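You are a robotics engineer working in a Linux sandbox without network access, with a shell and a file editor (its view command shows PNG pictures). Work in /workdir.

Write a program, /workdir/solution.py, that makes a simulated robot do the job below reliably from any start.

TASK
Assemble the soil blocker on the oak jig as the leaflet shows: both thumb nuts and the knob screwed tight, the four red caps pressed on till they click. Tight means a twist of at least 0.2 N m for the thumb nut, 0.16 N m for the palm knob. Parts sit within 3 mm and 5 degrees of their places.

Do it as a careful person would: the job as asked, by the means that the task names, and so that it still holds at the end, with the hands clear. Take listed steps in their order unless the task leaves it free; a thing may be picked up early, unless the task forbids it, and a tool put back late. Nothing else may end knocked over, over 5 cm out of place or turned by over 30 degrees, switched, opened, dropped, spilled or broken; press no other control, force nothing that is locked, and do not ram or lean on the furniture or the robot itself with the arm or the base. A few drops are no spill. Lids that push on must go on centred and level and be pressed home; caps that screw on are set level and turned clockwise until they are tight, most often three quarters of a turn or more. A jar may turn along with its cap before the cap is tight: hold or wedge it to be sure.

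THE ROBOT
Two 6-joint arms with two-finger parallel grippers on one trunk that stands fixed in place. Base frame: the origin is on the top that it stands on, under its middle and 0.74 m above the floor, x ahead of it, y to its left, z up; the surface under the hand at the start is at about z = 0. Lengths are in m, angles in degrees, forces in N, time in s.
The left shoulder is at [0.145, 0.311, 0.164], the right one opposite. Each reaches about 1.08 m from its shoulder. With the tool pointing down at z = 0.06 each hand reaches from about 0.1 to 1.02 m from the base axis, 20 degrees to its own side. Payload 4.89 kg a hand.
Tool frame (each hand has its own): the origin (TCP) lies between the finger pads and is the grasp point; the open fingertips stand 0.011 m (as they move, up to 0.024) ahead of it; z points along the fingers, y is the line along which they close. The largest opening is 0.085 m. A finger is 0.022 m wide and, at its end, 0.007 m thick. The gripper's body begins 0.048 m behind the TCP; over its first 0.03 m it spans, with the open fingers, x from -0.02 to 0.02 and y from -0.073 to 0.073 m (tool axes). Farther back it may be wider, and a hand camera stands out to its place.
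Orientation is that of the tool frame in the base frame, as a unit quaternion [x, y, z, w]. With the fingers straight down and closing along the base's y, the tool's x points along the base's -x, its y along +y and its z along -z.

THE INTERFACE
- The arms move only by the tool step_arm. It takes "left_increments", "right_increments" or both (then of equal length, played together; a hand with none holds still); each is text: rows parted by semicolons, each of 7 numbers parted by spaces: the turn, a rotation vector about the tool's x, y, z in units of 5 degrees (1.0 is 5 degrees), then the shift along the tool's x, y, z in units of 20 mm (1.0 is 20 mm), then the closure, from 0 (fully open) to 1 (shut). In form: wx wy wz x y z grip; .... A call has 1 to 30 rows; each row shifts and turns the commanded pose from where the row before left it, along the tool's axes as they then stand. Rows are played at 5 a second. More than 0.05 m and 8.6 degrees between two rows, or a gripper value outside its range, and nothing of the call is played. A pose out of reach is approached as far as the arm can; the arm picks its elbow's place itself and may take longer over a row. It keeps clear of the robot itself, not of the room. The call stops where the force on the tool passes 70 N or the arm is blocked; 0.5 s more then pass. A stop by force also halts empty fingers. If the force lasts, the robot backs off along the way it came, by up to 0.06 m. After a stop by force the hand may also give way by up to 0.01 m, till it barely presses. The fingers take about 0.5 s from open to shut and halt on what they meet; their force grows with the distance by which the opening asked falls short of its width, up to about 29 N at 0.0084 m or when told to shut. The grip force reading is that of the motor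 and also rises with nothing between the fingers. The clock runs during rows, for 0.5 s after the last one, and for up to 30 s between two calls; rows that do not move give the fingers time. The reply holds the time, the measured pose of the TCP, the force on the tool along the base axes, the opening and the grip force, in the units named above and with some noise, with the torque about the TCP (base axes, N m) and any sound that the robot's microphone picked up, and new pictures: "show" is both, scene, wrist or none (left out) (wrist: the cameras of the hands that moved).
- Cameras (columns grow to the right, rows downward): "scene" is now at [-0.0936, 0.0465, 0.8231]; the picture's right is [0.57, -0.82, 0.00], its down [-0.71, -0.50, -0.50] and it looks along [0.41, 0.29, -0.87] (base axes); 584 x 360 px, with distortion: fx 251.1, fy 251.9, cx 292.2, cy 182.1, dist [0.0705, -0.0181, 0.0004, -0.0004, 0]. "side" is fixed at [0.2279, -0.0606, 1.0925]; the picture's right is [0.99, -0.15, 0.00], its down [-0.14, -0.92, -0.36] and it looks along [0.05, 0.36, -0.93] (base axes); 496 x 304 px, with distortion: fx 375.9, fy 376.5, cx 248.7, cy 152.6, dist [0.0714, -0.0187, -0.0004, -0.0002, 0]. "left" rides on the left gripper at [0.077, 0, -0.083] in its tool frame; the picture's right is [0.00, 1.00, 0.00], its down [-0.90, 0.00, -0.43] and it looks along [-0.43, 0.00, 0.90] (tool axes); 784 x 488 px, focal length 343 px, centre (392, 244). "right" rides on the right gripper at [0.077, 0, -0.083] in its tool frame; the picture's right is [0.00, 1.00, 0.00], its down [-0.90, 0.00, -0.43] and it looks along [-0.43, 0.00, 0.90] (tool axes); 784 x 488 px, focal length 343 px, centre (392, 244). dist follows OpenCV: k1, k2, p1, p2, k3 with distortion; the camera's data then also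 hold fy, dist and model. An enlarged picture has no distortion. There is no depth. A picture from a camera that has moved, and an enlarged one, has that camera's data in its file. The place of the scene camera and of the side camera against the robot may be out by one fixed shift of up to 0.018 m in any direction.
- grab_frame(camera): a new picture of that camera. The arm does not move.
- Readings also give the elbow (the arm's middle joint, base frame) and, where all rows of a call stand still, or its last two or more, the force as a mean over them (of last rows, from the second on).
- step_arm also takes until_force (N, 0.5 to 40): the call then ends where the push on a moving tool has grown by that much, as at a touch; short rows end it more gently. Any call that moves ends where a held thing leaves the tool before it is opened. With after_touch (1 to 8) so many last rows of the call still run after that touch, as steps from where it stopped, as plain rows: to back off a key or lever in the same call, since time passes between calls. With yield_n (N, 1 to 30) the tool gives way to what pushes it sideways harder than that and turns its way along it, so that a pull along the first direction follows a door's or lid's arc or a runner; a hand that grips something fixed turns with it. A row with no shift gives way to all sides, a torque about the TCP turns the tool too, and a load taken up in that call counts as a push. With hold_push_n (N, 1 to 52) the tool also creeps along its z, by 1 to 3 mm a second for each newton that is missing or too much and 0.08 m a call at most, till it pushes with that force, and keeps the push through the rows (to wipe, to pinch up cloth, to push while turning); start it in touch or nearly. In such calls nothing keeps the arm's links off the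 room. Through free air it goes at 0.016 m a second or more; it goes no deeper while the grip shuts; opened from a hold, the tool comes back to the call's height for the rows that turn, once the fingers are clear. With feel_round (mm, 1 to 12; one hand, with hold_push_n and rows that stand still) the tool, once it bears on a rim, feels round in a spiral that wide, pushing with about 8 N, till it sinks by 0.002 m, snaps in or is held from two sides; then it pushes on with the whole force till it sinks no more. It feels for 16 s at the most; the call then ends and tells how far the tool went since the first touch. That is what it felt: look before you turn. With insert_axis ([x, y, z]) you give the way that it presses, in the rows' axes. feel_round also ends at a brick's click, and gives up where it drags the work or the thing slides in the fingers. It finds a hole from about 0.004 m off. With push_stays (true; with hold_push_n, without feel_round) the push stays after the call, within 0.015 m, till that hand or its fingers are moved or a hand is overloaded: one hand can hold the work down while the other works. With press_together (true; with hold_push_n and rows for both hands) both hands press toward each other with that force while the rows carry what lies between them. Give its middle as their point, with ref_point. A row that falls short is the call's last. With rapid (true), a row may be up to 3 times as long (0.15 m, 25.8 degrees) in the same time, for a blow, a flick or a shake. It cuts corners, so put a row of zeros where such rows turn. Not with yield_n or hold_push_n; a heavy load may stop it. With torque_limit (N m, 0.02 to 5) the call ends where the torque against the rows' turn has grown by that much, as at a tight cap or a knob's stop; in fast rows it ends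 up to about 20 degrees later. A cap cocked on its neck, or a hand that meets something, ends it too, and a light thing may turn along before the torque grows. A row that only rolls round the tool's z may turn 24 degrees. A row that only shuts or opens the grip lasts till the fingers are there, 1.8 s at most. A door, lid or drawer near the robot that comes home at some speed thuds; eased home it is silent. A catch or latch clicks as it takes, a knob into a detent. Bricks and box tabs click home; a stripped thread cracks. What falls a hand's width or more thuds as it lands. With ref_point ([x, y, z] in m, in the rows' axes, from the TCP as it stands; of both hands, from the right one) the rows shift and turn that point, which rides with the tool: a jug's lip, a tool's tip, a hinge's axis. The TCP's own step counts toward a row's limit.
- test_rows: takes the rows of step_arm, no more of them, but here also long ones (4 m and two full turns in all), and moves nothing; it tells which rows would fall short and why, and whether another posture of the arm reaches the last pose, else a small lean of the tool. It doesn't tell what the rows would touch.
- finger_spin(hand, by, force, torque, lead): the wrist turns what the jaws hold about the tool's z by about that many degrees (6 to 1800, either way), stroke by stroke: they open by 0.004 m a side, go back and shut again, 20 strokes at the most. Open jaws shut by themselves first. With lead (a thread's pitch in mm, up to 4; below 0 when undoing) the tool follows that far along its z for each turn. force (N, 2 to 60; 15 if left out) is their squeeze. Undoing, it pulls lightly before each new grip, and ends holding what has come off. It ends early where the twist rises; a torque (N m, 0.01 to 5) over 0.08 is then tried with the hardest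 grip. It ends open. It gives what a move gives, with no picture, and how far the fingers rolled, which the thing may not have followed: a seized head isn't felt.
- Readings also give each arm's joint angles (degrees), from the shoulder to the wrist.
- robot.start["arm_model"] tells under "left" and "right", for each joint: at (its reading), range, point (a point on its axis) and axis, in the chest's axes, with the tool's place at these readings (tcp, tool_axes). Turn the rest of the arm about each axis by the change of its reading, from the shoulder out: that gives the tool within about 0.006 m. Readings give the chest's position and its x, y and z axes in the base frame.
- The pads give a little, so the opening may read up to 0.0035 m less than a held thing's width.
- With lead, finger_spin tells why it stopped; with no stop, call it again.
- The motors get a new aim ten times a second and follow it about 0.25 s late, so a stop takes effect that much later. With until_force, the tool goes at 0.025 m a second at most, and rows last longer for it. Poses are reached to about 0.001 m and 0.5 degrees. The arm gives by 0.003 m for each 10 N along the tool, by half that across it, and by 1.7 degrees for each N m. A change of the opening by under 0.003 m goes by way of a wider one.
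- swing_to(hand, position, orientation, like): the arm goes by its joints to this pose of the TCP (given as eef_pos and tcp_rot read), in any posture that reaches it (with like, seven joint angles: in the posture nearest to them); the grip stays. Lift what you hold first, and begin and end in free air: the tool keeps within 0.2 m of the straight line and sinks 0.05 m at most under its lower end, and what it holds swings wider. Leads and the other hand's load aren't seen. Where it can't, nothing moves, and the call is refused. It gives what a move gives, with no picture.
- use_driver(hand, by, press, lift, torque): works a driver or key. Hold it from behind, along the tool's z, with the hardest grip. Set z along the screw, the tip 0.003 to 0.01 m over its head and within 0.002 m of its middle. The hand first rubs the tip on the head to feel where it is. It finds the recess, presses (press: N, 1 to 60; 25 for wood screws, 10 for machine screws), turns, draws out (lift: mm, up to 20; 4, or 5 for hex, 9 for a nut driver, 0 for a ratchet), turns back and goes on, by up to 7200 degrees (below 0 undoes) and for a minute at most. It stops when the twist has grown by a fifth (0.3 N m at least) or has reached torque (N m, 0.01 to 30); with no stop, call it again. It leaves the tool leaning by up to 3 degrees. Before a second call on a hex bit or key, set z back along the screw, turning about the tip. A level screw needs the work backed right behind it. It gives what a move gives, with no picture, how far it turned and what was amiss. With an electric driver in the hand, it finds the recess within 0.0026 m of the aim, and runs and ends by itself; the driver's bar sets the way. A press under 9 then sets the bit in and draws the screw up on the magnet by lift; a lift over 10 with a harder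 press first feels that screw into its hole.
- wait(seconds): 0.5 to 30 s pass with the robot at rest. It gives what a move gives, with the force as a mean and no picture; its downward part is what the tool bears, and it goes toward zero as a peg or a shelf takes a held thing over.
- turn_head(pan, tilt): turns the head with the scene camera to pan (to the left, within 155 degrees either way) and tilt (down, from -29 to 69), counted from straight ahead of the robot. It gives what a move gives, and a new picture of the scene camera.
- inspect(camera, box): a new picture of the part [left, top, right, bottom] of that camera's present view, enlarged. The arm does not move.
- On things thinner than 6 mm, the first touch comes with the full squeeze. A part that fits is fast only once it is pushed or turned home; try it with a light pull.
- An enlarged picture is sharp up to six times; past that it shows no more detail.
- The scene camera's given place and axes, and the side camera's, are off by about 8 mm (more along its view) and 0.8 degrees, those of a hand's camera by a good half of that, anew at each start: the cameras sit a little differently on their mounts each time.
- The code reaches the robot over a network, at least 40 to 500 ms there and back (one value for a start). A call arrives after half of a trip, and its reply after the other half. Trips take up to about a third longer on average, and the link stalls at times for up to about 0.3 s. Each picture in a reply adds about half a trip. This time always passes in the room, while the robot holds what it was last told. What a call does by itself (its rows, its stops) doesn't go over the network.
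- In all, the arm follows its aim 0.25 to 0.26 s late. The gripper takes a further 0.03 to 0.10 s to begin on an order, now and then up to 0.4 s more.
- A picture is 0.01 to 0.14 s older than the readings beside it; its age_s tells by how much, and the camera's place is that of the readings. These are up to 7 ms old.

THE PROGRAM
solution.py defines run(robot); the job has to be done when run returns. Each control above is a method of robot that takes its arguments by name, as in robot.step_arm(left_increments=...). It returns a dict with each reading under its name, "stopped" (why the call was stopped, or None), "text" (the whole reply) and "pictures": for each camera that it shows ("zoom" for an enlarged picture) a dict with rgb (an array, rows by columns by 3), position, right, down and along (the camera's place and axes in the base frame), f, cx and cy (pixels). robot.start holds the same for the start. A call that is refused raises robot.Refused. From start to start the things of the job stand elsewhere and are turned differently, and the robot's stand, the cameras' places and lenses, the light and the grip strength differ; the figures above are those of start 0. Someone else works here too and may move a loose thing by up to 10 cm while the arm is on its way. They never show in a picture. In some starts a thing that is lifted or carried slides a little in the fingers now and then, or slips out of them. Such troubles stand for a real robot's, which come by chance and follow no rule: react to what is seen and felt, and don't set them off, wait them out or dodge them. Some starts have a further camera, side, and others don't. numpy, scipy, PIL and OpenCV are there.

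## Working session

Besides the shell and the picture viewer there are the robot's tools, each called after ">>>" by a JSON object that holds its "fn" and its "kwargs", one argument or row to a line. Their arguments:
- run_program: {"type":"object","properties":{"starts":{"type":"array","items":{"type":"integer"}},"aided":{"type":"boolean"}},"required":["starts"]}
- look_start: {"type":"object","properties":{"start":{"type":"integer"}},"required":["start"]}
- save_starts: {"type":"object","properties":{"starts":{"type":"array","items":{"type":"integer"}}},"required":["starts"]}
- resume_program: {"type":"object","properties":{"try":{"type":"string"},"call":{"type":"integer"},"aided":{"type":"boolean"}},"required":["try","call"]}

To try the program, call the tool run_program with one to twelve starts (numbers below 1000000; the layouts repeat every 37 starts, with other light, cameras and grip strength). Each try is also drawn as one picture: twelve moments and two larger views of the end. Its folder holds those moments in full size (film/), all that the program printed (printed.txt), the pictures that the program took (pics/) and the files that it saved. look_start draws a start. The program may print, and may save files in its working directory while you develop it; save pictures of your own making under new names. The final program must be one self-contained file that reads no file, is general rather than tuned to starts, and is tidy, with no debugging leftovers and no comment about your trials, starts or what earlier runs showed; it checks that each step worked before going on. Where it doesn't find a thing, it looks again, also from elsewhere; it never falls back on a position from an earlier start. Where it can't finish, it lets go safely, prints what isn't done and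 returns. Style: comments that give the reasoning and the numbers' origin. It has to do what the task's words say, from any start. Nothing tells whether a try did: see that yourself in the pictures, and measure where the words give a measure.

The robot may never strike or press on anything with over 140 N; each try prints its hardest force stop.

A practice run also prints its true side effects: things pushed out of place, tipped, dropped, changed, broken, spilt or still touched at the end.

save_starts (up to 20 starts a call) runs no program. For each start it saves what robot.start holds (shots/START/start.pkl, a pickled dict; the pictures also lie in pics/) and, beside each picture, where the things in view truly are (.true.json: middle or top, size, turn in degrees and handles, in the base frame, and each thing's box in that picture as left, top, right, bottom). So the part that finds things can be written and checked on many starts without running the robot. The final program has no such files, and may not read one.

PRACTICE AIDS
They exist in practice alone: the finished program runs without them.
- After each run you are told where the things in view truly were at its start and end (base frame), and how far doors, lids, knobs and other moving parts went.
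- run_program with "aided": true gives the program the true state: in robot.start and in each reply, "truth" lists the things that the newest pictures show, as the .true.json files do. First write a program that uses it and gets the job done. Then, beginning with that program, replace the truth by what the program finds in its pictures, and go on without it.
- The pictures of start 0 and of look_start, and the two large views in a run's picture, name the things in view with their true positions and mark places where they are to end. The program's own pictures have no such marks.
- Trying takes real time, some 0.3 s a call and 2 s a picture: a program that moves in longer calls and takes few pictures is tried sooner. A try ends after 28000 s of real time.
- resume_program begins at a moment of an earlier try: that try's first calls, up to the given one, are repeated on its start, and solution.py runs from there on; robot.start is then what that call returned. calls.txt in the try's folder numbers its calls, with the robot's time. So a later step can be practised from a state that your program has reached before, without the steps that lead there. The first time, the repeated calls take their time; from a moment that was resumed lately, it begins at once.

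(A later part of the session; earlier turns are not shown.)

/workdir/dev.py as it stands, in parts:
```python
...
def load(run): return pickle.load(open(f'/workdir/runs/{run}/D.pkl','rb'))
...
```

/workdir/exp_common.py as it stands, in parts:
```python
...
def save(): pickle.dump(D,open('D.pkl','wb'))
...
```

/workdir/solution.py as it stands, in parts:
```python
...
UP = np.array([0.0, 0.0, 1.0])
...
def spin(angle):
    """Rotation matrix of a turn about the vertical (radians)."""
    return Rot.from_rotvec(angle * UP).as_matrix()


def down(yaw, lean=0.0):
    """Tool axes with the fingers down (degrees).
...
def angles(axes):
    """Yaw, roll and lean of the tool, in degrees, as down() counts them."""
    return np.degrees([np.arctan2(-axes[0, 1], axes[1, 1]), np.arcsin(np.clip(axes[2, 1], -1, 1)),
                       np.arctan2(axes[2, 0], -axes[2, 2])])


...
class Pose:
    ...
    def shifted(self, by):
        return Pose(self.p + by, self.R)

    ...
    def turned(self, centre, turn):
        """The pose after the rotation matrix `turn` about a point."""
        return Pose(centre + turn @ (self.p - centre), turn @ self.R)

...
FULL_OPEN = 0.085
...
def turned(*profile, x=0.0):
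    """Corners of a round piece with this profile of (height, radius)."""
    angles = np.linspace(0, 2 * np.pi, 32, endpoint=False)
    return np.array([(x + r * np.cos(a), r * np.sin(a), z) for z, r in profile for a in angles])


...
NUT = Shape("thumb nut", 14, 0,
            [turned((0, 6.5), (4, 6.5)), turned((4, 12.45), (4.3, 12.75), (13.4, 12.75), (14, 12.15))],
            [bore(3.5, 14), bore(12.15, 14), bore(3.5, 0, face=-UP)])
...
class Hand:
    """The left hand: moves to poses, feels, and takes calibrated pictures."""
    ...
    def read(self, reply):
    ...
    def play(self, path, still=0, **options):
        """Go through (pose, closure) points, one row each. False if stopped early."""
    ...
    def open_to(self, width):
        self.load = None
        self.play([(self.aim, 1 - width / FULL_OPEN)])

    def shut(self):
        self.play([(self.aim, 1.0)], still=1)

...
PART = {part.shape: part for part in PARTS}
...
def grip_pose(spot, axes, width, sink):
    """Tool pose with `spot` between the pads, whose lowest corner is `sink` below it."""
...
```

```bash
cd /workdir && cat > endcheck.py <<'EOF'
import sys, glob, json, os
import numpy as np
from PIL import Image, ImageDraw
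def num(p): return int(os.path.basename(p).split('_')[0])
def tiles(d):
    pics = sorted(glob.glob(d + '/pics/*_zoom.png'), key=num)
    wide = None
    for p in reversed(pics):
        j = json.load(open(p[:-4] + '.json'))
        pos = np.array(j['position'])
        f = j.get('f', j.get('fx'))
        if np.linalg.norm(pos - [0.2726, 0.47, 0.3808]) < 0.02 and f < 900:
            wide = p; break
    out = []
    for p in (wide, pics[-1]):
        im = Image.open(p).convert('RGB')
        im.thumbnail((620, 330))
        ImageDraw.Draw(im).text((4, 4), d.split('/')[-1] + ' ' + os.path.basename(p), fill=(255, 255, 0))
        out.append(im)
    return out
name, dirs = sys.argv[1], sys.argv[2:]
rows = [tiles(d) for d in dirs]
W = max(a.width + b.width for a, b in rows); H = max(max(a.height, b.height) for a, b in rows)
cols = 2
sheet = Image.new('RGB', (W * cols, H * ((len(rows) + cols - 1) // cols)))
for i, (a, b) in enumerate(rows):
    x, y = (i % cols) * W, (i // cols) * H
    sheet.paste(a, (x, y)); sheet.paste(b, (x + a.width, y))
sheet.save(name); print(sheet.size)
EOF
cat runs/054_start226/pics/997_zoom.json; echo; python3 endcheck.py end_053.png runs/053_start3*; python3 endcheck.py end_054.png runs/054_start*; cat mk.sh; sed -n 857,1002p solution.py; sed -n 1211,1223p solution.py
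```

```text
{"position": [0.2746, 0.469, 0.3805], "right": [0.0036, 1.0, 0.0014], "down": [1.0, -0.0036, 0.0049], "along": [0.0049, 0.0013, -1.0], "f": 2065.3, "cx": 1241.5, "cy": 373.5, "age_s": 0.027}
(2120, 990)
(2120, 990)
#!/bin/bash
cat /workdir/src/*.py "$@" > /workdir/solution.py
class Hand:
    """The left hand: moves to poses, feels, and takes calibrated pictures."""

    def __init__(self, robot):
        self.robot = robot
        self.mount = np.zeros(6)
        self.bias = np.zeros(3)  # where the camera's data put the TCP, less its reading
        self.load = None         # the held thing, with its pose in the tool frame
        self.clicked = False
        self.read(robot.start)
        self.aim = self.pose     # the commanded pose, which rows count from
        self.closure = 1 - min(self.width / FULL_OPEN, 1)

    def read(self, reply):
        self.pose = Pose(reply["left_eef_pos"], Rot.from_quat(reply["left_tcp_rot"]).as_matrix())
        self.force = np.array(reply.get("left_mean force", reply["left_contact_force"]))
        self.moment = np.array(reply["left_moment"])
        self.width = float(np.clip(reply["left_width"], 0, FULL_OPEN))
        self.stopped = reply["stopped"]
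        self.clicked |= any(line.startswith("heard") and ("snap" in line or "click" in line)
                            for line in reply["text"].splitlines())

    def rows(self, path):
        """The text for (pose, closure) points, and the poses that it commands."""
        rows, aims = [], [self.aim]
        for pose, closure in path:
            # The robot rounds rows to 0.01 degrees and 0.1 mm. Rounding
            # here lets each row make up what the one before it lost.
            step = aims[-1].inv() @ pose
            turn = Rot.from_matrix(step.R).as_rotvec(degrees=True).round(2)
            shift = step.p.round(4)
            rows.append(" ".join(f"{v:.4f}" for v in (*turn / 5, *shift / 0.02, closure)))
            aims.append(aims[-1] @ Pose(shift, Rot.from_rotvec(turn, degrees=True).as_matrix()))
        return ";".join(rows), aims

    def play(self, path, still=0, **options):
        """Go through (pose, closure) points, one row each. False if stopped early."""
        path = list(path) + [path[-1]] * still
        while path:
            rows, aims = self.rows(path[:30])
            least = max(self.width - 0.004, 0.003)  # without the part, the pads may still meet a rod
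            self.read(self.robot.step_arm(left_increments=rows, **options))
            self.aim = self.command_left(aims) if self.stopped else aims[-1]
            self.closure = path[:30][-1][1]
            path = [] if self.stopped else path[30:]
            if self.load and (self.width < least or "left the tool" in (self.stopped or "")):
                self.load = None
                raise Dropped()
        return not self.stopped

    def command_left(self, poses):
        """A stop by torque leaves the command at the measured pose; any other
        leaves it on the path, as far as the tool got."""
        if "torque" in self.stopped:
            return self.pose
        fine = [between(a, b, t) for a, b in zip(poses, poses[1:]) for t in np.linspace(0, 1, 21)]
        return min(fine, key=lambda q: np.linalg.norm(q.p - self.pose.p)
                   + 0.1 * np.linalg.norm(turn_between(q.R, self.pose.R)))

    def can_follow(self, poses):
        """Whether the robot itself says that the arm can go through these poses."""
        some = poses[::-(len(poses) // 15 + 1)][::-1]
        rows, _ = self.rows([(pose, self.closure) for pose in some])
        return "every row is in reach" in self.robot.test_rows(left_increments=rows)["text"]

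    def reaches(self, goal):
        """Whether the hand can come down to this pose, directly or by way of the middle."""
        above = goal.shifted(0.06 * UP)
        for stops in ([self.aim, above], [self.aim, MIDWAY, above]):
            poses = [pose for a, b in zip(stops, stops[1:]) for pose in line(a, b, step=1.0, turn=120.0)]
            if self.can_follow(poses + [goal]):
                return True
        return False

    def move(self, goal, step=0.035):
        self.follow(line(self.aim, goal, step))

    def follow(self, poses):
        """Go through the poses in free air."""
        goal = poses[-1]
        self.play([(pose, self.closure) for pose in poses], still=1)
        # The joints stick by about 1 mm and 0.1 degrees; a larger gap means
        # that the command is no longer where it was thought to be.
        if (np.linalg.norm(self.pose.p - self.aim.p) > 0.003
                or np.linalg.norm(turn_between(self.pose.R, self.aim.R)) > 0.007):
            self.aim = self.pose
        if (np.linalg.norm(self.pose.p - goal.p) > 0.01
                or np.linalg.norm(turn_between(self.pose.R, goal.R)) > 0.05):
            raise Setback(f"the hand did not get to its goal ({self.stopped or 'out of reach'})")

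    def settle(self, goal, within, tip=(0, 0, 0), length=0.0):
        """Go to the goal till a tool point, and all within `length` of it, is
        no more than `within` beside its place.

        The joints stick by about half a millimetre, anew after each move, and
        keep that error on the way straight down. So the hand bobs until the
        error happens to be small, and takes only part of it for a lasting one.
        """
        self.move(goal, step=0.015)
        for _ in range(10):
            miss = goal.at(*tip) - self.pose.at(*tip)
            twist = turn_between(self.pose.R, goal.R)[2]
            if np.hypot(*miss[:2]) + length * abs(twist) < within:
                break
            aim = self.aim.shifted(0.4 * miss * [1, 1, 0])
            if length * abs(twist) > within / 2:
                aim = aim.turned(aim.at(*tip), spin(0.4 * twist))
            if np.linalg.norm(aim.p - goal.p) > 0.004:
                break  # something holds the hand; it is not to be forced
            self.play([(aim.shifted(0.004 * UP), self.closure), (aim, self.closure)])

    def feel(self, way, force, step=0.003):
        """Shift by `way` until the push grows by `force`. True if it did."""
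        count = max(1, int(np.ceil(np.linalg.norm(way) / step)))
        poses = [self.aim.shifted(way * (k + 1) / count) for k in range(count)]
        return not self.play([(pose, self.closure) for pose in poses], until_force=force)

    def lower_to(self, height, force, step=0.003):
        """Go straight down till the TCP is at this height or the push grows by `force`."""
        return self.feel(UP * (height - self.pose.p[2]), force, step)

    def open_to(self, width):
        self.load = None
        self.play([(self.aim, 1 - width / FULL_OPEN)])

    def shut(self):
        self.play([(self.aim, 1.0)], still=1)

    def look(self):
        picture = self.robot.grab_frame(camera="left")["pictures"]["left"]
        return View(picture, self.width, self.mount, self.bias)

    def look_at(self, points):
        """An enlarged picture of these points, with 12 mm of room round them."""
        seen = (self.pose @ CAMERA @ mount_pose(self.mount)).inv().carry(points)
        depth = np.maximum(seen[:, 2:], 0.05)
        low, high = (PICTURE / 2 + FOCAL_LENGTH * (seen[:, :2] + room) / depth for room in (-0.012, 0.012))
        low, high = low.min(0).clip(0, PICTURE), high.max(0).clip(0, PICTURE)
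        half = PICTURE / 2 * np.clip(((high - low) / PICTURE).max(), 1 / 6, 1)  # sharp up to 6 times
        if half[0] > 0.45 * PICTURE[0]:
            return self.look()
        middle = np.clip((low + high) / 2, half, PICTURE - half)
        box = [int(v) for v in (*(middle - half), *(middle + half))]
        picture = self.robot.inspect(camera="left", box=box)["pictures"]["zoom"]
        return View(picture, self.width, self.mount, self.bias)

def grip_pose(spot, axes, width, sink):
    """Tool pose with `spot` between the pads, whose lowest corner is `sink` below it."""
    downward = unit(-axes[2] * [1, 0, 1])  # in the plane of the pads
    # At a lean the pads' corner goes under the spot; they are 22 mm wide.
    across = 0.011 * np.clip(2 * downward[0], -1, 1)
    sink -= (0.011 - abs(across)) * abs(downward[0])
    # Leaning more than 45 degrees, the corner has to go past it as well.
    forward = np.cross([0, -np.sign(downward[0]), 0], downward)
    past = 0.010 * np.clip((0.707 - downward[2]) / 0.45, 0, 1)
    return Pose(spot + axes @ (sink * downward + past * forward - [across, 0, fingertip(width)]), axes)


@dataclass
```

View /workdir/end_053.png

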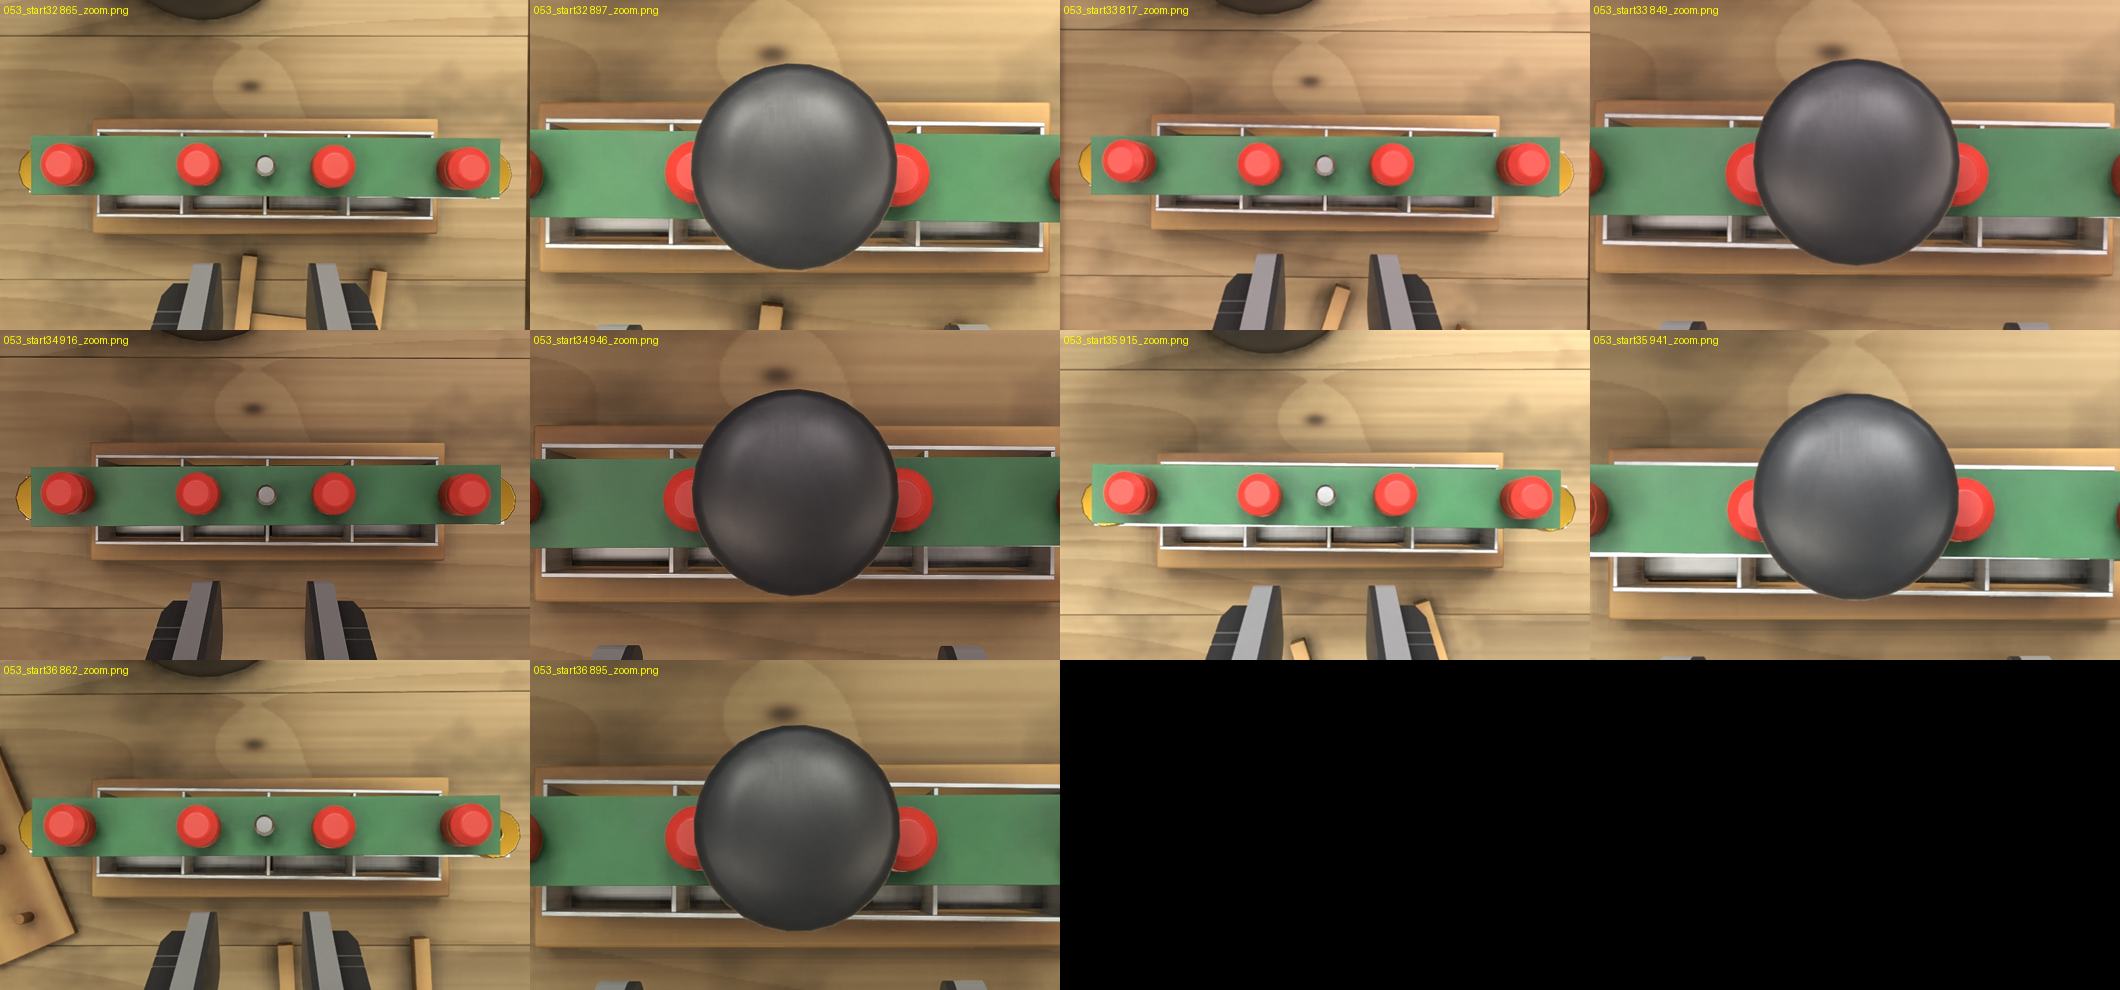

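View /workdir/end_054.png

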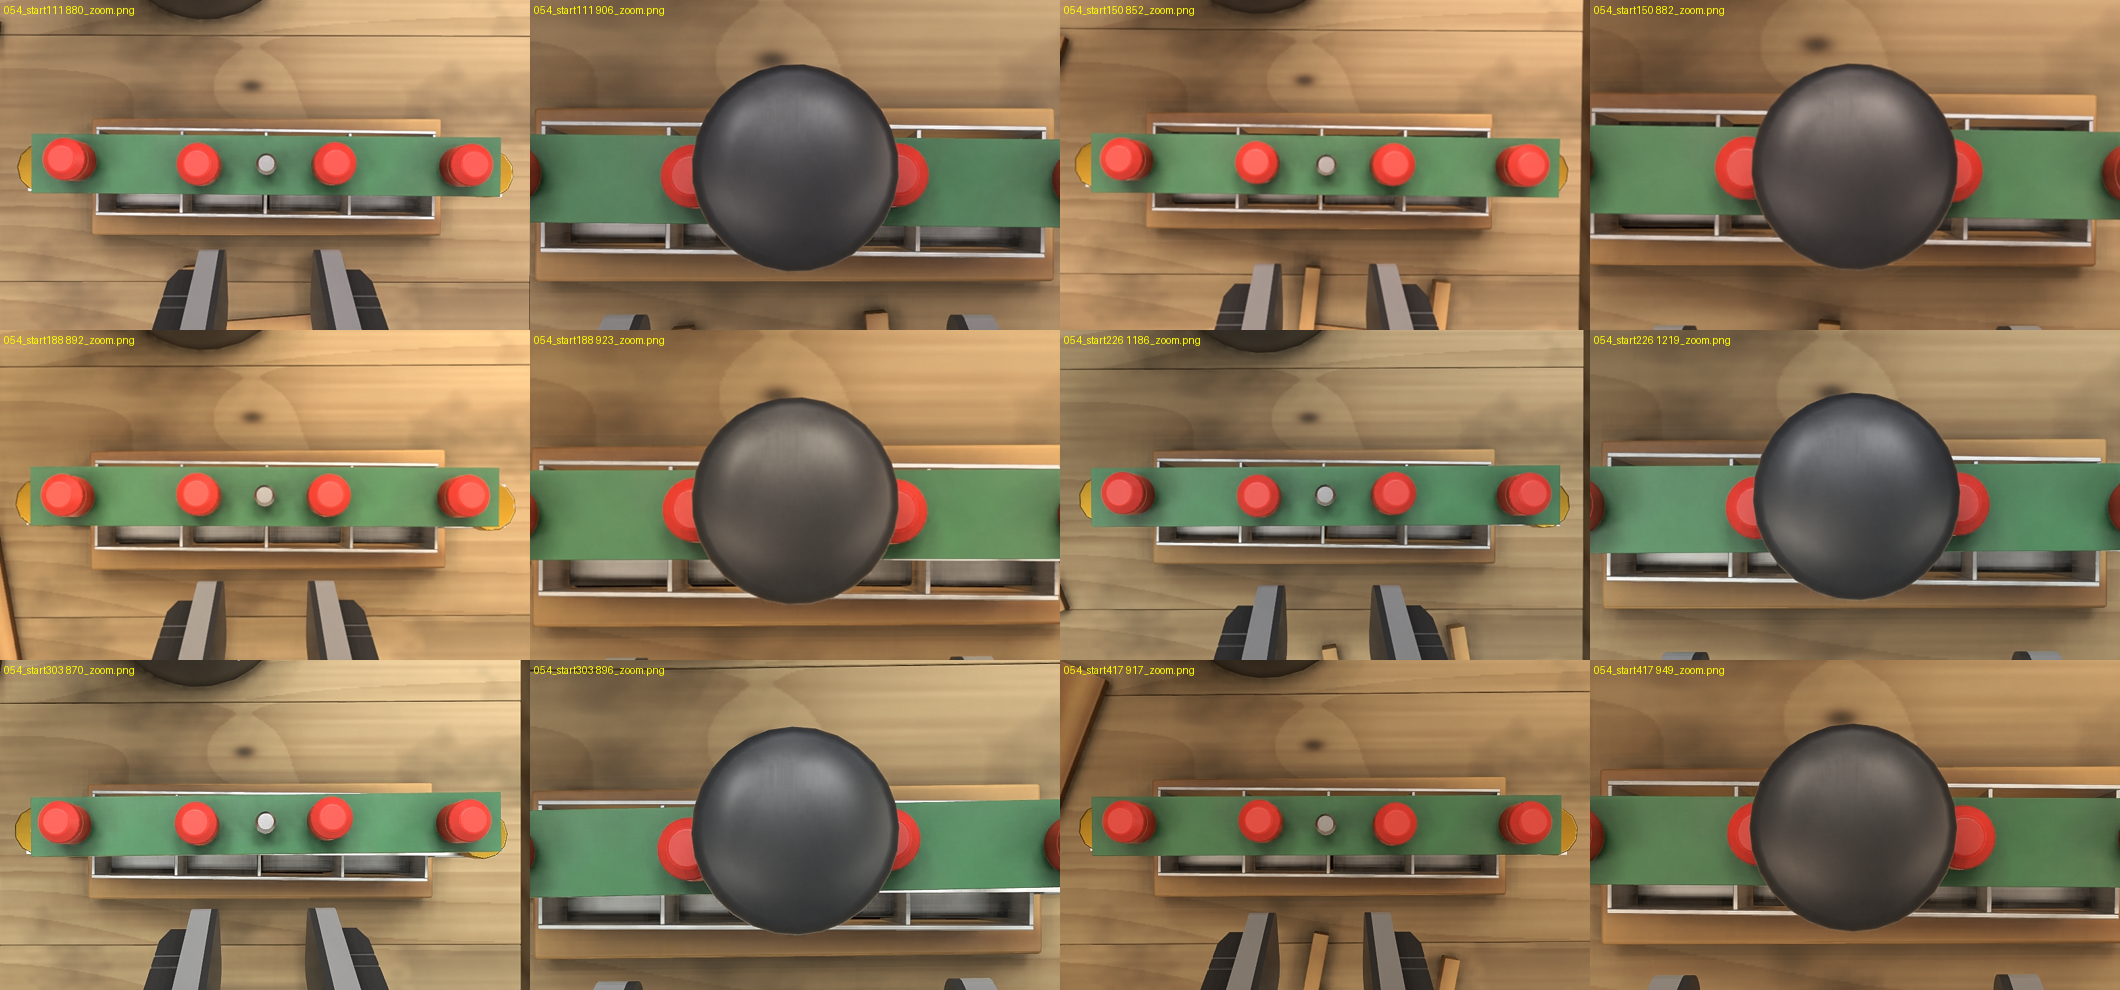

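```bash
cd /workdir && cp solution.py solution_final.py && python3 - <<'EOF'
L=[l.split() for l in open('runs/054_start226/calls.txt')]
prev=0
out=[]
for l in L:
    n,t=int(l[0]),float(l[1])
    if 340<=n<=530 or 620<=n<=860 : out.append(f"{n}:{t-prev:.1f}{'' if l[3]=='step_arm' else l[3][0]}")
    prev=t
print(' '.join(out))
EOF
sed -n 35,58p solution.py; sed -n 326,335p solution.py
```

```text
340:2.7 341:1.5 342:2.9 343:2.7 344:1.6 345:2.9 346:2.6 347:1.5 348:2.9 349:2.7 350:1.5 351:2.8 352:2.7 353:1.5 354:2.9 355:2.6 356:1.5 357:2.5 358:1.5 359:1.4 360:1.5 361:1.5 362:2.7 363:1.4 364:1.5 365:1.5 366:1.5 367:1.4 368:1.5 369:1.5 370:1.5 371:1.5 372:1.4 373:1.5 374:1.5 375:1.5 376:1.5 377:1.5 378:1.5 379:1.4 380:1.5 381:1.5 382:1.5 383:2.7 384:1.5 385:1.5 386:1.4 387:1.5 388:1.5 389:1.6 390:1.4 391:1.5 392:1.5 393:1.5 394:1.5 395:1.5 396:1.4 397:1.5 398:1.5 399:1.5 400:1.5 401:1.5 402:1.5 403:2.6 404:1.5 405:1.5 406:1.5 407:1.5 408:1.5 409:1.5 410:1.4 411:1.5 412:1.5 413:1.5 414:1.5 415:1.5 416:1.5 417:1.4 418:1.5 419:1.5 420:1.5 421:1.5 422:1.4 423:1.5 424:2.7 425:1.5 426:1.5 427:1.5 428:1.5 429:1.4 430:1.5 431:1.5 432:1.5 433:1.4 434:1.5 435:1.5 436:1.5 437:1.5 438:1.5 439:1.4 440:1.5 441:1.5 442:1.5 443:1.4 444:2.7 445:1.5 446:1.5 447:1.5 448:1.5 449:1.5 450:1.4 451:1.5 452:1.5 453:1.5 454:1.5 455:1.4 456:1.5 457:1.5 458:1.5 459:1.4 460:1.6 461:1.4 462:1.5 463:1.5 464:2.7 465:1.4 466:1.5 467:1.5 468:1.5 469:1.4 470:1.5 471:1.5 472:1.5 473:1.5 474:1.4 475:1.5 476:1.5 477:1.5 478:1.5 479:1.5 480:1.5 481:1.4 482:1.5 483:1.5 484:1.5 485:2.7 486:1.4 487:1.5 488:1.6 489:1.4 490:1.5 491:1.5 492:1.5 493:1.4 494:1.5 495:1.5 496:1.5 497:1.5 498:1.5 499:1.5 500:1.4 501:1.5 502:1.5 503:1.5 504:1.4 505:2.7 506:1.5 507:1.5 508:1.5 509:1.5 510:1.5 511:1.5 512:1.5 513:1.5 514:1.5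 515:1.5 516:1.4 517:1.5 518:1.5 519:1.5 520:1.5 521:1.5 522:1.4 523:1.5 524:1.5 525:1.5 526:1.4 527:2.1 528:0.4t 529:0.5t 530:4.9 620:4.7 621:4.2 622:1.5 623:4.7 624:4.7 625:1.5 626:4.7 627:4.3 628:1.4 629:2.6 630:1.5 631:1.5 632:1.4 633:1.5 634:1.5 635:1.5 636:1.5 637:1.4 638:1.5 639:1.5 640:1.5 641:1.4 642:1.5 643:1.5 644:1.5 645:1.5 646:1.4 647:1.5 648:1.5 649:1.5 650:1.5 651:2.2 652:1.5 653:4.4 654:2.2 655:1.5 656:1.5 657:1.5 658:1.5 659:1.4 660:1.5 661:1.5 662:1.4 663:1.5 664:1.5 665:1.5 666:1.5 667:1.5 668:1.5 669:1.5 670:1.5 671:1.5 672:1.5 673:1.5 674:1.5 675:1.4 676:1.5 677:1.5 678:1.5 679:1.4 680:1.5 681:1.5 682:1.5 683:1.5 684:1.5 685:1.4 686:1.5 687:1.5 688:1.5 689:1.5 690:1.5 691:1.5 692:1.4 693:1.5 694:1.5 695:4.3 696:1.5 697:1.5 698:1.4 699:1.5 700:1.5 701:1.5 702:1.5 703:1.5 704:1.5 705:1.5 706:1.5 707:1.5 708:1.5 709:1.4 710:1.5 711:1.5 712:1.5 713:1.5 714:1.5 715:1.5 716:1.5 717:1.4 718:1.5 719:1.5 720:1.5 721:1.5 722:1.5 723:1.5 724:1.4 725:1.5 726:1.5 727:1.4 728:1.5 729:1.5 730:1.5 731:1.5 732:1.5 733:1.5 734:1.4 735:1.5 736:1.5 737:4.3 738:1.5 739:1.4 740:1.5 741:1.5 742:1.5 743:1.4 744:1.5 745:1.6 746:1.5 747:1.5 748:1.4 749:1.5 750:1.5 751:1.5 752:1.5 753:1.5 754:1.4 755:1.5 756:1.5 757:1.4 758:1.5 759:1.5 760:1.5 761:1.5 762:1.4 763:1.5 764:1.5 765:1.5 766:1.4 767:1.6 768:1.4 769:1.5 770:1.5 771:1.5 772:1.4 773:1.5 774:1.5 775:1.5 776:1.5 777:1.5 778:1.4 779:1.6 780:2.1 781:0.4t 782:0.6t 783:6.3 784:0.4i 785:0.8t 786:0.4t 787:0.5t 788:0.4t 789:0.6t 790:1.7 791:0.6t 792:6.3 793:0.4i 794:1.4 795:1.3 796:1.3 797:2.9 798:1.6 799:2.1 800:0.4i 801:0.6t 802:0.4t 803:0.7t 804:6.9 805:1.5 806:0.4i 807:2.0 808:1.3 809:1.3 810:1.2 811:7.0 812:1.3 813:1.3 814:2.3 815:0.3t 816:0.5t 817:3.5 818:0.4i 819:0.6t 820:0.4t 821:1.7 822:0.3i 823:0.8t 824:0.5t 825:0.4t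 826:0.7t 827:0.5t 828:0.6t 829:0.5t 830:1.9 831:0.6t 832:5.6 833:0.4i 834:1.5 835:1.2 836:1.3 837:2.9 838:1.5 839:2.1 840:0.4i 841:0.5t 842:0.6t 843:0.7t 844:6.9 845:1.3 846:0.3i 847:2.1 848:1.3 849:1.3 850:1.3 851:1.2 852:1.3 853:1.3 854:1.3 855:6.9 856:1.3 857:1.3 858:2.1 859:0.3t 860:0.6t
def spin(angle):
    """Rotation matrix of a turn about the vertical (radians)."""
    return Rot.from_rotvec(angle * UP).as_matrix()


def down(yaw, lean=0.0):
    """Tool axes with the fingers down (degrees).

    At yaw 0 the fingers close along the base's y and the camera is on the
    robot's side. A positive lean moves the wrist away from the camera's side.
    """
    return spin(np.radians(yaw)) @ Rot.from_euler("y", 180 + lean, degrees=True).as_matrix()


def angles(axes):
    """Yaw, roll and lean of the tool, in degrees, as down() counts them."""
    return np.degrees([np.arctan2(-axes[0, 1], axes[1, 1]), np.arcsin(np.clip(axes[2, 1], -1, 1)),
                       np.arctan2(axes[2, 0], -axes[2, 2])])


def turn_between(a, b):
    """Rotation vector, in the base's axes, that takes axes a to axes b."""
    return Rot.from_matrix(b @ a.T).as_rotvec()

EASEL = Thing(Shape("easel", 0, 0, [np.r_[block(190, 430, 0, 0), block(90, 430, 290, 290, x=50)]],
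                    spacing=50), Pose([0.645, -0.043, 0]))


def fingertip(opening):
    """How far the tips stand ahead of the TCP (m): 11 mm open, 24 mm shut, on an arc."""
    return np.sqrt(0.0575 ** 2 - (opening / 2 - 0.0057) ** 2) - 0.033


@functools.lru_cache(maxsize=None)
```

```bash
cd /workdir && cat > probe_twist.py <<'EOF'


def run(robot):
    hand = Hand(robot)
    hand.closure = 1.0
    part = PART[NUT]
    first, _, lean = angles(hand.pose.R)
    start = hand.pose
    centre = start.p - grip_pose(np.zeros(3), down(first, lean), part.width, part.sink).p
    print("yaw, lean", first, lean, "centre", centre.round(4), "grip", robot.start["left_grasp_force"], hand.width)

    def twist():
        return hand.moment[2] + np.cross(hand.pose.p - centre, hand.force)[2]

    def mean(count):
        values = []
        for _ in range(count):
            hand.read(robot.wait(seconds=0.5))
            values.append(twist())
        return np.mean(values), np.std(values, ddof=1)

    for angle in range(3, 58, 3):
        pose = start.turned(centre, spin(-np.radians(angle))).shifted(-part.pitch * angle / 360 * UP)
        hand.play([(pose, 1.0)], still=2)
        one = twist()
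        print(angle, "first %.3f" % one, "mean %.3f sd %.3f" % mean(10), "width %.4f" % hand.width)
    hand.open_to(part.release)
    print("open: mean %.3f sd %.3f" % mean(25))
EOF
cat solution_final.py probe_twist.py > solution.py
```

```text
(no output)
```

>>> {"fn": "resume_program", "kwargs": {
  "try": "054_start226",
  "call": 506
}}

```text
start 226: the program ran to its end; ended at 1282 s after 235 calls; force stops 0; side effects: none; picture: runs/055_start226/film.png
truly, at the start (base frame, m): four-cell mould middle [0.55, 0.504, 0.053], turned -91.0 degrees; guide bar middle [0.393, 0.529, 0.019], turned -81.0 degrees; press bar middle [0.452, 0.539, 0.025], turned -81.0 degrees; ejector middle [0.477, 0.314, 0.077], turned -90.0 degrees; spring middle [0.28, 0.202, 0.041], turned 112.0 degrees; ejector middle [0.557, 0.315, 0.077], turned -90.0 degrees; spring middle [0.303, 0.143, 0.041], turned 112.0 degrees; ejector middle [0.478, 0.234, 0.077], turned -90.0 degrees; spring middle [0.333, 0.223, 0.041], turned 112.0 degrees; ejector middle [0.558, 0.235, 0.077], turned -90.0 degrees; spring middle [0.356, 0.164, 0.041], turned 112.0 degrees; push cap middle [0.174, 0.16, 0.016], turned 112.0 degrees; push cap middle [0.198, 0.101, 0.016], turned 112.0 degrees; push cap middle [0.227, 0.181, 0.016], turned 112.0 degrees; push cap middle [0.251, 0.122, 0.016], turned 112.0 degrees; thumb nut middle [0.121, 0.139, 0.015], turned 112.0 degrees
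truly, at the end (base frame, m): four-cell mould middle [0.263, 0.47, 0.073], turned -91.0 degrees; guide bar middle [0.263, 0.471, 0.11], turned -91.0 degrees; press bar middle [0.452, 0.539, 0.025], turned -81.0 degrees; ejector middle [0.263, 0.547, 0.129], turned -91.0 degrees; spring middle [0.28, 0.202, 0.041], turned 112.0 degrees; ejector middle [0.263, 0.445, 0.129], turned -91.0 degrees; spring middle [0.303, 0.143, 0.041], turned 112.0 degrees; ejector middle [0.263, 0.496, 0.129], turned -91.0 degrees; spring middle [0.333, 0.223, 0.041], turned 112.0 degrees; ejector middle [0.263, 0.394, 0.129], turned -91.0 degrees; spring middle [0.356, 0.164, 0.041], turned 112.0 degrees; push cap middle [0.174, 0.16, 0.016], turned 112.0 degrees; push cap middle [0.198, 0.101, 0.016], turned 112.0 degrees; push cap middle [0.227, 0.181, 0.016], turned 112.0 degrees; push cap middle [0.251, 0.122, 0.016], turned 112.0 degrees; thumb nut middle [0.265, 0.59, 0.122], turned 81.0 degrees
yaw, lean 24.550821322877663 79.78941725424079 centre [0.2633 0.5907 0.1221] grip 20.5 0.0251
3 first -0.027 mean -0.055 sd 0.023 width 0.0247
6 first -0.102 mean -0.081 sd 0.016 width 0.0244
9 first 0.118 mean 0.015 sd 0.047 width 0.0240
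12 first 0.257 mean 0.133 sd 0.023 width 0.0240
15 first 0.216 mean 0.129 sd 0.025 width 0.0247
18 first 0.212 mean 0.133 sd 0.023 width 0.0249
21 first 0.163 mean 0.133 sd 0.022 width 0.0249
24 first 0.106 mean 0.112 sd 0.047 width 0.0251
27 first 0.174 mean 0.117 sd 0.026 width 0.0256
30 first 0.126 mean 0.082 sd 0.030 width 0.0256
33 first 0.139 mean 0.060 sd 0.035 width 0.0256
36 first 0.124 mean 0.033 sd 0.023 width 0.0256
39 first 0.056 mean -0.002 sd 0.024 width 0.0256
42 first 0.035 mean -0.019 sd 0.029 width 0.0256
45 first 0.066 mean -0.043 sd 0.031 width 0.0253
48 first -0.011 mean -0.055 sd 0.033 width 0.0245
51 first -0.112 mean -0.061 sd 0.026 width 0.0244
54 first 0.049 mean -0.005 sd 0.025 width 0.0236
57 first 0.222 mean 0.107 sd 0.066 width 0.0236
open: mean 0.001 sd 0.018
```

>>> {"fn": "resume_program", "kwargs": {
  "try": "054_start226",
  "call": 738
}}

```text
start 226: the program ran to its end; ended at 1760 s after 235 calls; force stops 0; side effects: none; picture: runs/056_start226/film.png
truly, at the start (base frame, m): four-cell mould middle [0.55, 0.504, 0.053], turned -91.0 degrees; guide bar middle [0.393, 0.529, 0.019], turned -81.0 degrees; press bar middle [0.452, 0.539, 0.025], turned -81.0 degrees; ejector middle [0.477, 0.314, 0.077], turned -90.0 degrees; spring middle [0.28, 0.202, 0.041], turned 112.0 degrees; ejector middle [0.557, 0.315, 0.077], turned -90.0 degrees; spring middle [0.303, 0.143, 0.041], turned 112.0 degrees; ejector middle [0.478, 0.234, 0.077], turned -90.0 degrees; spring middle [0.333, 0.223, 0.041], turned 112.0 degrees; ejector middle [0.558, 0.235, 0.077], turned -90.0 degrees; spring middle [0.356, 0.164, 0.041], turned 112.0 degrees; push cap middle [0.174, 0.16, 0.016], turned 112.0 degrees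; push cap middle [0.198, 0.101, 0.016], turned 112.0 degrees; push cap middle [0.227, 0.181, 0.016], turned 112.0 degrees; push cap middle [0.251, 0.122, 0.016], turned 112.0 degrees; thumb nut middle [0.121, 0.139, 0.015], turned 112.0 degrees
truly, at the end (base frame, m): four-cell mould middle [0.264, 0.469, 0.073], turned -90.0 degrees; guide bar middle [0.264, 0.47, 0.11], turned -90.0 degrees; press bar middle [0.452, 0.539, 0.025], turned -81.0 degrees; ejector middle [0.263, 0.547, 0.129], turned -90.0 degrees; spring middle [0.28, 0.202, 0.041], turned 112.0 degrees; ejector middle [0.263, 0.445, 0.129], turned -90.0 degrees; spring middle [0.303, 0.143, 0.041], turned 112.0 degrees; ejector middle [0.263, 0.496, 0.129], turned -90.0 degrees; spring middle [0.333, 0.223, 0.041], turned 112.0 degrees; ejector middle [0.263, 0.393, 0.129], turned -91.0 degrees; spring middle [0.356, 0.164, 0.041], turned 112.0 degrees; push cap middle [0.174, 0.16, 0.016], turned 112.0 degrees; push cap middle [0.198, 0.101, 0.016], turned 112.0 degrees; push cap middle [0.227, 0.181, 0.016], turned 112.0 degrees; push cap middle [0.251, 0.122, 0.016], turned 112.0 degrees; thumb nut middle [0.264, 0.589, 0.122], turned 81.0 degrees
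yaw, lean 31.902878515178227 79.69983425990075 centre [0.2621 0.3499 0.1208] grip 20.5 0.0255
3 first 0.092 mean -0.008 sd 0.037 width 0.0255
6 first -0.065 mean -0.038 sd 0.015 width 0.0249
9 first -0.041 mean -0.052 sd 0.022 width 0.0249
12 first -0.087 mean -0.070 sd 0.020 width 0.0249
15 first -0.084 mean -0.073 sd 0.029 width 0.0242
18 first 0.123 mean 0.074 sd 0.025 width 0.0242
21 first 0.264 mean 0.147 sd 0.023 width 0.0240
24 first 0.210 mean 0.141 sd 0.023 width 0.0242
27 first 0.182 mean 0.146 sd 0.017 width 0.0249
30 first 0.169 mean 0.103 sd 0.017 width 0.0252
33 first 0.137 mean 0.105 sd 0.022 width 0.0256
36 first 0.103 mean 0.066 sd 0.022 width 0.0256
39 first 0.123 mean 0.039 sd 0.032 width 0.0256
42 first 0.069 mean 0.060 sd 0.034 width 0.0256
45 first 0.086 mean 0.042 sd 0.038 width 0.0256
48 first -0.012 mean 0.005 sd 0.026 width 0.0256
51 first -0.085 mean -0.022 sd 0.029 width 0.0252
54 first -0.012 mean -0.034 sd 0.028 width 0.0253
57 first -0.103 mean -0.048 sd 0.022 width 0.0242
open: mean 0.002 sd 0.025
```

```bash
cd /workdir && cp solution_final.py solution.py && md5sum solution.py
```

```text
05394022e91e4ca28aad3888e1833da9  solution.py
```

```bash
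cd /workdir && cat > probe_twist2.py <<'EOF'


def run(robot):
    hand = Hand(robot)
    hand.closure = 1.0
    part = PART[NUT]
    first, _, lean = angles(hand.pose.R)
    start = hand.pose
    centre = start.p - grip_pose(np.zeros(3), down(first, lean), part.width, part.sink).p
    ajar = 1 - part.release / FULL_OPEN

    def twist():
        return hand.moment[2] + np.cross(hand.pose.p - centre, hand.force)[2]

    def at(angle):
        return start.turned(centre, spin(-np.radians(angle))).shifted(-part.pitch * angle / 360 * UP)

    steps = list(range(3, 28, 3))
    table = []
    for _ in range(10):
        row = []
        for angle in steps:
            hand.play([(at(angle), 1.0)], still=2)
            row.append(twist())
        table.append(row)
        hand.play([(hand.aim, ajar)] + [(at(a), ajar) for a in (20, 13, 6, 0)])
        hand.shut()
    hand.open_to(part.release)
    table = np.array(table)
    print("angle", steps)
    print(table.round(2))
    print("mean", table.mean(0).round(3))
    print("s.e.", (table.std(0, ddof=1) / np.sqrt(len(table))).round(3))
EOF
cat solution_final.py probe_twist2.py > solution.py
```

```text
(no output)
```

>>> {"fn": "resume_program", "kwargs": {
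  "try": "054_start226",
  "call": 738
}}

```text
start 226: the program ran to its end; ended at 1606 s after 111 calls; force stops 0; side effects: none; picture: runs/057_start226/film.png
truly, at the start (base frame, m): four-cell mould middle [0.55, 0.504, 0.053], turned -91.0 degrees; guide bar middle [0.393, 0.529, 0.019], turned -81.0 degrees; press bar middle [0.452, 0.539, 0.025], turned -81.0 degrees; ejector middle [0.477, 0.314, 0.077], turned -90.0 degrees; spring middle [0.28, 0.202, 0.041], turned 112.0 degrees; ejector middle [0.557, 0.315, 0.077], turned -90.0 degrees; spring middle [0.303, 0.143, 0.041], turned 112.0 degrees; ejector middle [0.478, 0.234, 0.077], turned -90.0 degrees; spring middle [0.333, 0.223, 0.041], turned 112.0 degrees; ejector middle [0.558, 0.235, 0.077], turned -90.0 degrees; spring middle [0.356, 0.164, 0.041], turned 112.0 degrees; push cap middle [0.174, 0.16, 0.016], turned 112.0 degrees; push cap middle [0.198, 0.101, 0.016], turned 112.0 degrees; push cap middle [0.227, 0.181, 0.016], turned 112.0 degrees; push cap middle [0.251, 0.122, 0.016], turned 112.0 degrees; thumb nut middle [0.121, 0.139, 0.015], turned 112.0 degrees
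truly, at the end (base frame, m): four-cell mould middle [0.263, 0.47, 0.073], turned -90.0 degrees; guide bar middle [0.263, 0.471, 0.11], turned -90.0 degrees; ejector middle [0.263, 0.547, 0.129], turned -90.0 degrees; spring middle [0.28, 0.202, 0.041], turned 112.0 degrees; spring middle [0.303, 0.143, 0.041], turned 112.0 degrees; ejector middle [0.263, 0.496, 0.129], turned -90.0 degrees; spring middle [0.333, 0.223, 0.041], turned 112.0 degrees; ejector middle [0.262, 0.394, 0.129], turned -91.0 degrees; spring middle [0.356, 0.164, 0.041], turned 112.0 degrees; push cap middle [0.174, 0.16, 0.016], turned 112.0 degrees; push cap middle [0.198, 0.101, 0.016], turned 112.0 degrees; push cap middle [0.227, 0.181, 0.016], turned 112.0 degrees; push cap middle [0.251, 0.122, 0.016], turned 112.0 degrees; thumb nut middle [0.264, 0.59, 0.122], turned 80.0 degrees; thumb nut middle [0.262, 0.35, 0.122], turned 77.0 degrees; palm knob middle [0.279, -0.021, 0.023], turned 79.0 degrees
angle [3, 6, 9, 12, 15, 18, 21, 24, 27]
[[ 0.09 -0.05 -0.04 -0.07 -0.14  0.08  0.2   0.31  0.18]
 [ 0.01  0.04 -0.05 -0.06 -0.1   0.05  0.17  0.2   0.22]
 [ 0.03  0.04 -0.01 -0.02 -0.1  -0.09  0.18  0.2   0.2 ]
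 [ 0.05  0.04 -0.02 -0.04 -0.08 -0.06  0.19  0.26  0.21]
 [-0.01  0.01 -0.04 -0.07 -0.01 -0.08  0.14  0.3   0.22]
 [ 0.01  0.04 -0.04 -0.08 -0.08 -0.08  0.07  0.22  0.25]
 [ 0.03  0.05  0.06  0.01 -0.06 -0.09  0.17  0.23  0.25]
 [ 0.09  0.05  0.03 -0.02 -0.05 -0.17  0.02  0.3   0.2 ]
 [ 0.05  0.01 -0.03 -0.01 -0.07 -0.09  0.1   0.16  0.25]
 [ 0.07  0.04  0.03 -0.07 -0.04 -0.13  0.06  0.22  0.18]]
mean [ 0.042  0.027 -0.011 -0.042 -0.072 -0.064  0.132  0.239  0.217]
s.e. [0.011 0.01  0.012 0.01  0.011 0.024 0.019 0.016 0.008]
```

```bash
cd /workdir && cp solution_final.py solution.py && md5sum solution.py
```

```text
05394022e91e4ca28aad3888e1833da9  solution.py
```

```bash
cd /workdir && cat solution_final.py probe_twist2.py > solution.py
```

```text
(no output)
```

>>> {"fn": "resume_program", "kwargs": {
  "try": "054_start226",
  "call": 506
}}

```text
start 226: the program ran to its end; ended at 1129 s after 111 calls; force stops 0; side effects: none; picture: runs/058_start226/film.png
truly, at the start (base frame, m): four-cell mould middle [0.55, 0.504, 0.053], turned -91.0 degrees; guide bar middle [0.393, 0.529, 0.019], turned -81.0 degrees; press bar middle [0.452, 0.539, 0.025], turned -81.0 degrees; ejector middle [0.477, 0.314, 0.077], turned -90.0 degrees; spring middle [0.28, 0.202, 0.041], turned 112.0 degrees; ejector middle [0.557, 0.315, 0.077], turned -90.0 degrees; spring middle [0.303, 0.143, 0.041], turned 112.0 degrees; ejector middle [0.478, 0.234, 0.077], turned -90.0 degrees; spring middle [0.333, 0.223, 0.041], turned 112.0 degrees; ejector middle [0.558, 0.235, 0.077], turned -90.0 degrees; spring middle [0.356, 0.164, 0.041], turned 112.0 degrees; push cap middle [0.174, 0.16, 0.016], turned 112.0 degrees; push cap middle [0.198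, 0.101, 0.016], turned 112.0 degrees; push cap middle [0.227, 0.181, 0.016], turned 112.0 degrees; push cap middle [0.251, 0.122, 0.016], turned 112.0 degrees; thumb nut middle [0.121, 0.139, 0.015], turned 112.0 degrees
truly, at the end (base frame, m): four-cell mould middle [0.263, 0.471, 0.073], turned -91.0 degrees; guide bar middle [0.263, 0.472, 0.11], turned -90.0 degrees; press bar middle [0.452, 0.539, 0.025], turned -81.0 degrees; ejector middle [0.263, 0.548, 0.129], turned -91.0 degrees; spring middle [0.28, 0.202, 0.041], turned 112.0 degrees; ejector middle [0.263, 0.445, 0.129], turned -91.0 degrees; spring middle [0.303, 0.143, 0.041], turned 112.0 degrees; ejector middle [0.263, 0.496, 0.129], turned -91.0 degrees; spring middle [0.333, 0.223, 0.041], turned 112.0 degrees; ejector middle [0.263, 0.394, 0.129], turned -91.0 degrees; spring middle [0.356, 0.164, 0.041], turned 112.0 degrees; push cap middle [0.174, 0.16, 0.016], turned 112.0 degrees; push cap middle [0.198, 0.101, 0.016], turned 112.0 degrees; push cap middle [0.227, 0.181, 0.016], turned 112.0 degrees; push cap middle [0.251, 0.122, 0.016], turned 112.0 degrees; thumb nut middle [0.264, 0.591, 0.122], turned 75.0 degrees
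angle [3, 6, 9, 12, 15, 18, 21, 24, 27]
[[-0.03 -0.05 -0.06  0.19  0.21  0.23  0.18  0.19  0.21]
 [-0.02 -0.07 -0.08  0.16  0.2   0.24  0.19  0.16  0.2 ]
 [-0.05 -0.02 -0.05  0.08  0.21  0.21  0.18  0.16  0.11]
 [ 0.01 -0.06 -0.07  0.06  0.15  0.2   0.25  0.16  0.15]
 [ 0.   -0.03 -0.04 -0.01  0.15  0.27  0.23  0.2   0.17]
 [-0.02 -0.07  0.01 -0.03  0.18  0.16  0.21  0.14  0.08]
 [-0.01 -0.09 -0.08 -0.1   0.12  0.15  0.2   0.19  0.15]
 [ 0.03 -0.03 -0.06 -0.07  0.06  0.26  0.22  0.17  0.12]
 [-0.01  0.   -0.06 -0.08  0.01  0.2   0.2   0.21  0.13]
 [ 0.03 -0.07 -0.01 -0.05 -0.03  0.23  0.23  0.22  0.15]]
mean [-0.006 -0.048 -0.052  0.018  0.126  0.215  0.209  0.179  0.147]
s.e. [0.008 0.009 0.01  0.033 0.027 0.012 0.007 0.008 0.013]
```

```bash
cd /workdir && cp solution_final.py solution.py && md5sum solution.py runs/053_start32/solution.py runs/054_start417/solution.py; python3 - <<'EOF'
import glob, os
from PIL import Image, ImageDraw
L=[l.split() for l in open('/workdir/runs/053_start35/calls.txt')]
# the long runs of step_arm are the two nuts' strokes; the slip lies between them
runs=[];n=0
for l in L:
    if l[3]=='step_arm': n+=1
    else:
        if n>40: runs.append((int(l[0])-n,int(l[0])))
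        n=0
print(runs)
pics=sorted(glob.glob('/workdir/runs/053_start35/pics/*.png'),key=lambda p:int(os.path.basename(p).split('_')[0]))
pics=[p for p in pics if not os.path.basename(p).startswith('000')]
takes=[int(l[0]) for l in L if l[3] in('inspect','grab_frame')]
print(len(pics),len(takes))
sel=[(c,p) for c,p in zip(takes,pics) if runs[0][1]<=c<=runs[1][0]]
sheet=Image.new('RGB',(400*4,250*((len(sel)+3)//4)))
for i,(c,p) in enumerate(sel):
    im=Image.open(p).convert('RGB');im.thumbnail((400,250));ImageDraw.Draw(im).text((4,4),f'call {c}',fill=(255,255,0))
    sheet.paste(im,((i%4)*400,(i//4)*250))
sheet.save('/workdir/slip35.png')
EOF
```

```text
05394022e91e4ca28aad3888e1833da9  solution.py
05394022e91e4ca28aad3888e1833da9  runs/053_start32/solution.py
05394022e91e4ca28aad3888e1833da9  runs/054_start417/solution.py
[(225, 382), (488, 567)]
112 112
```

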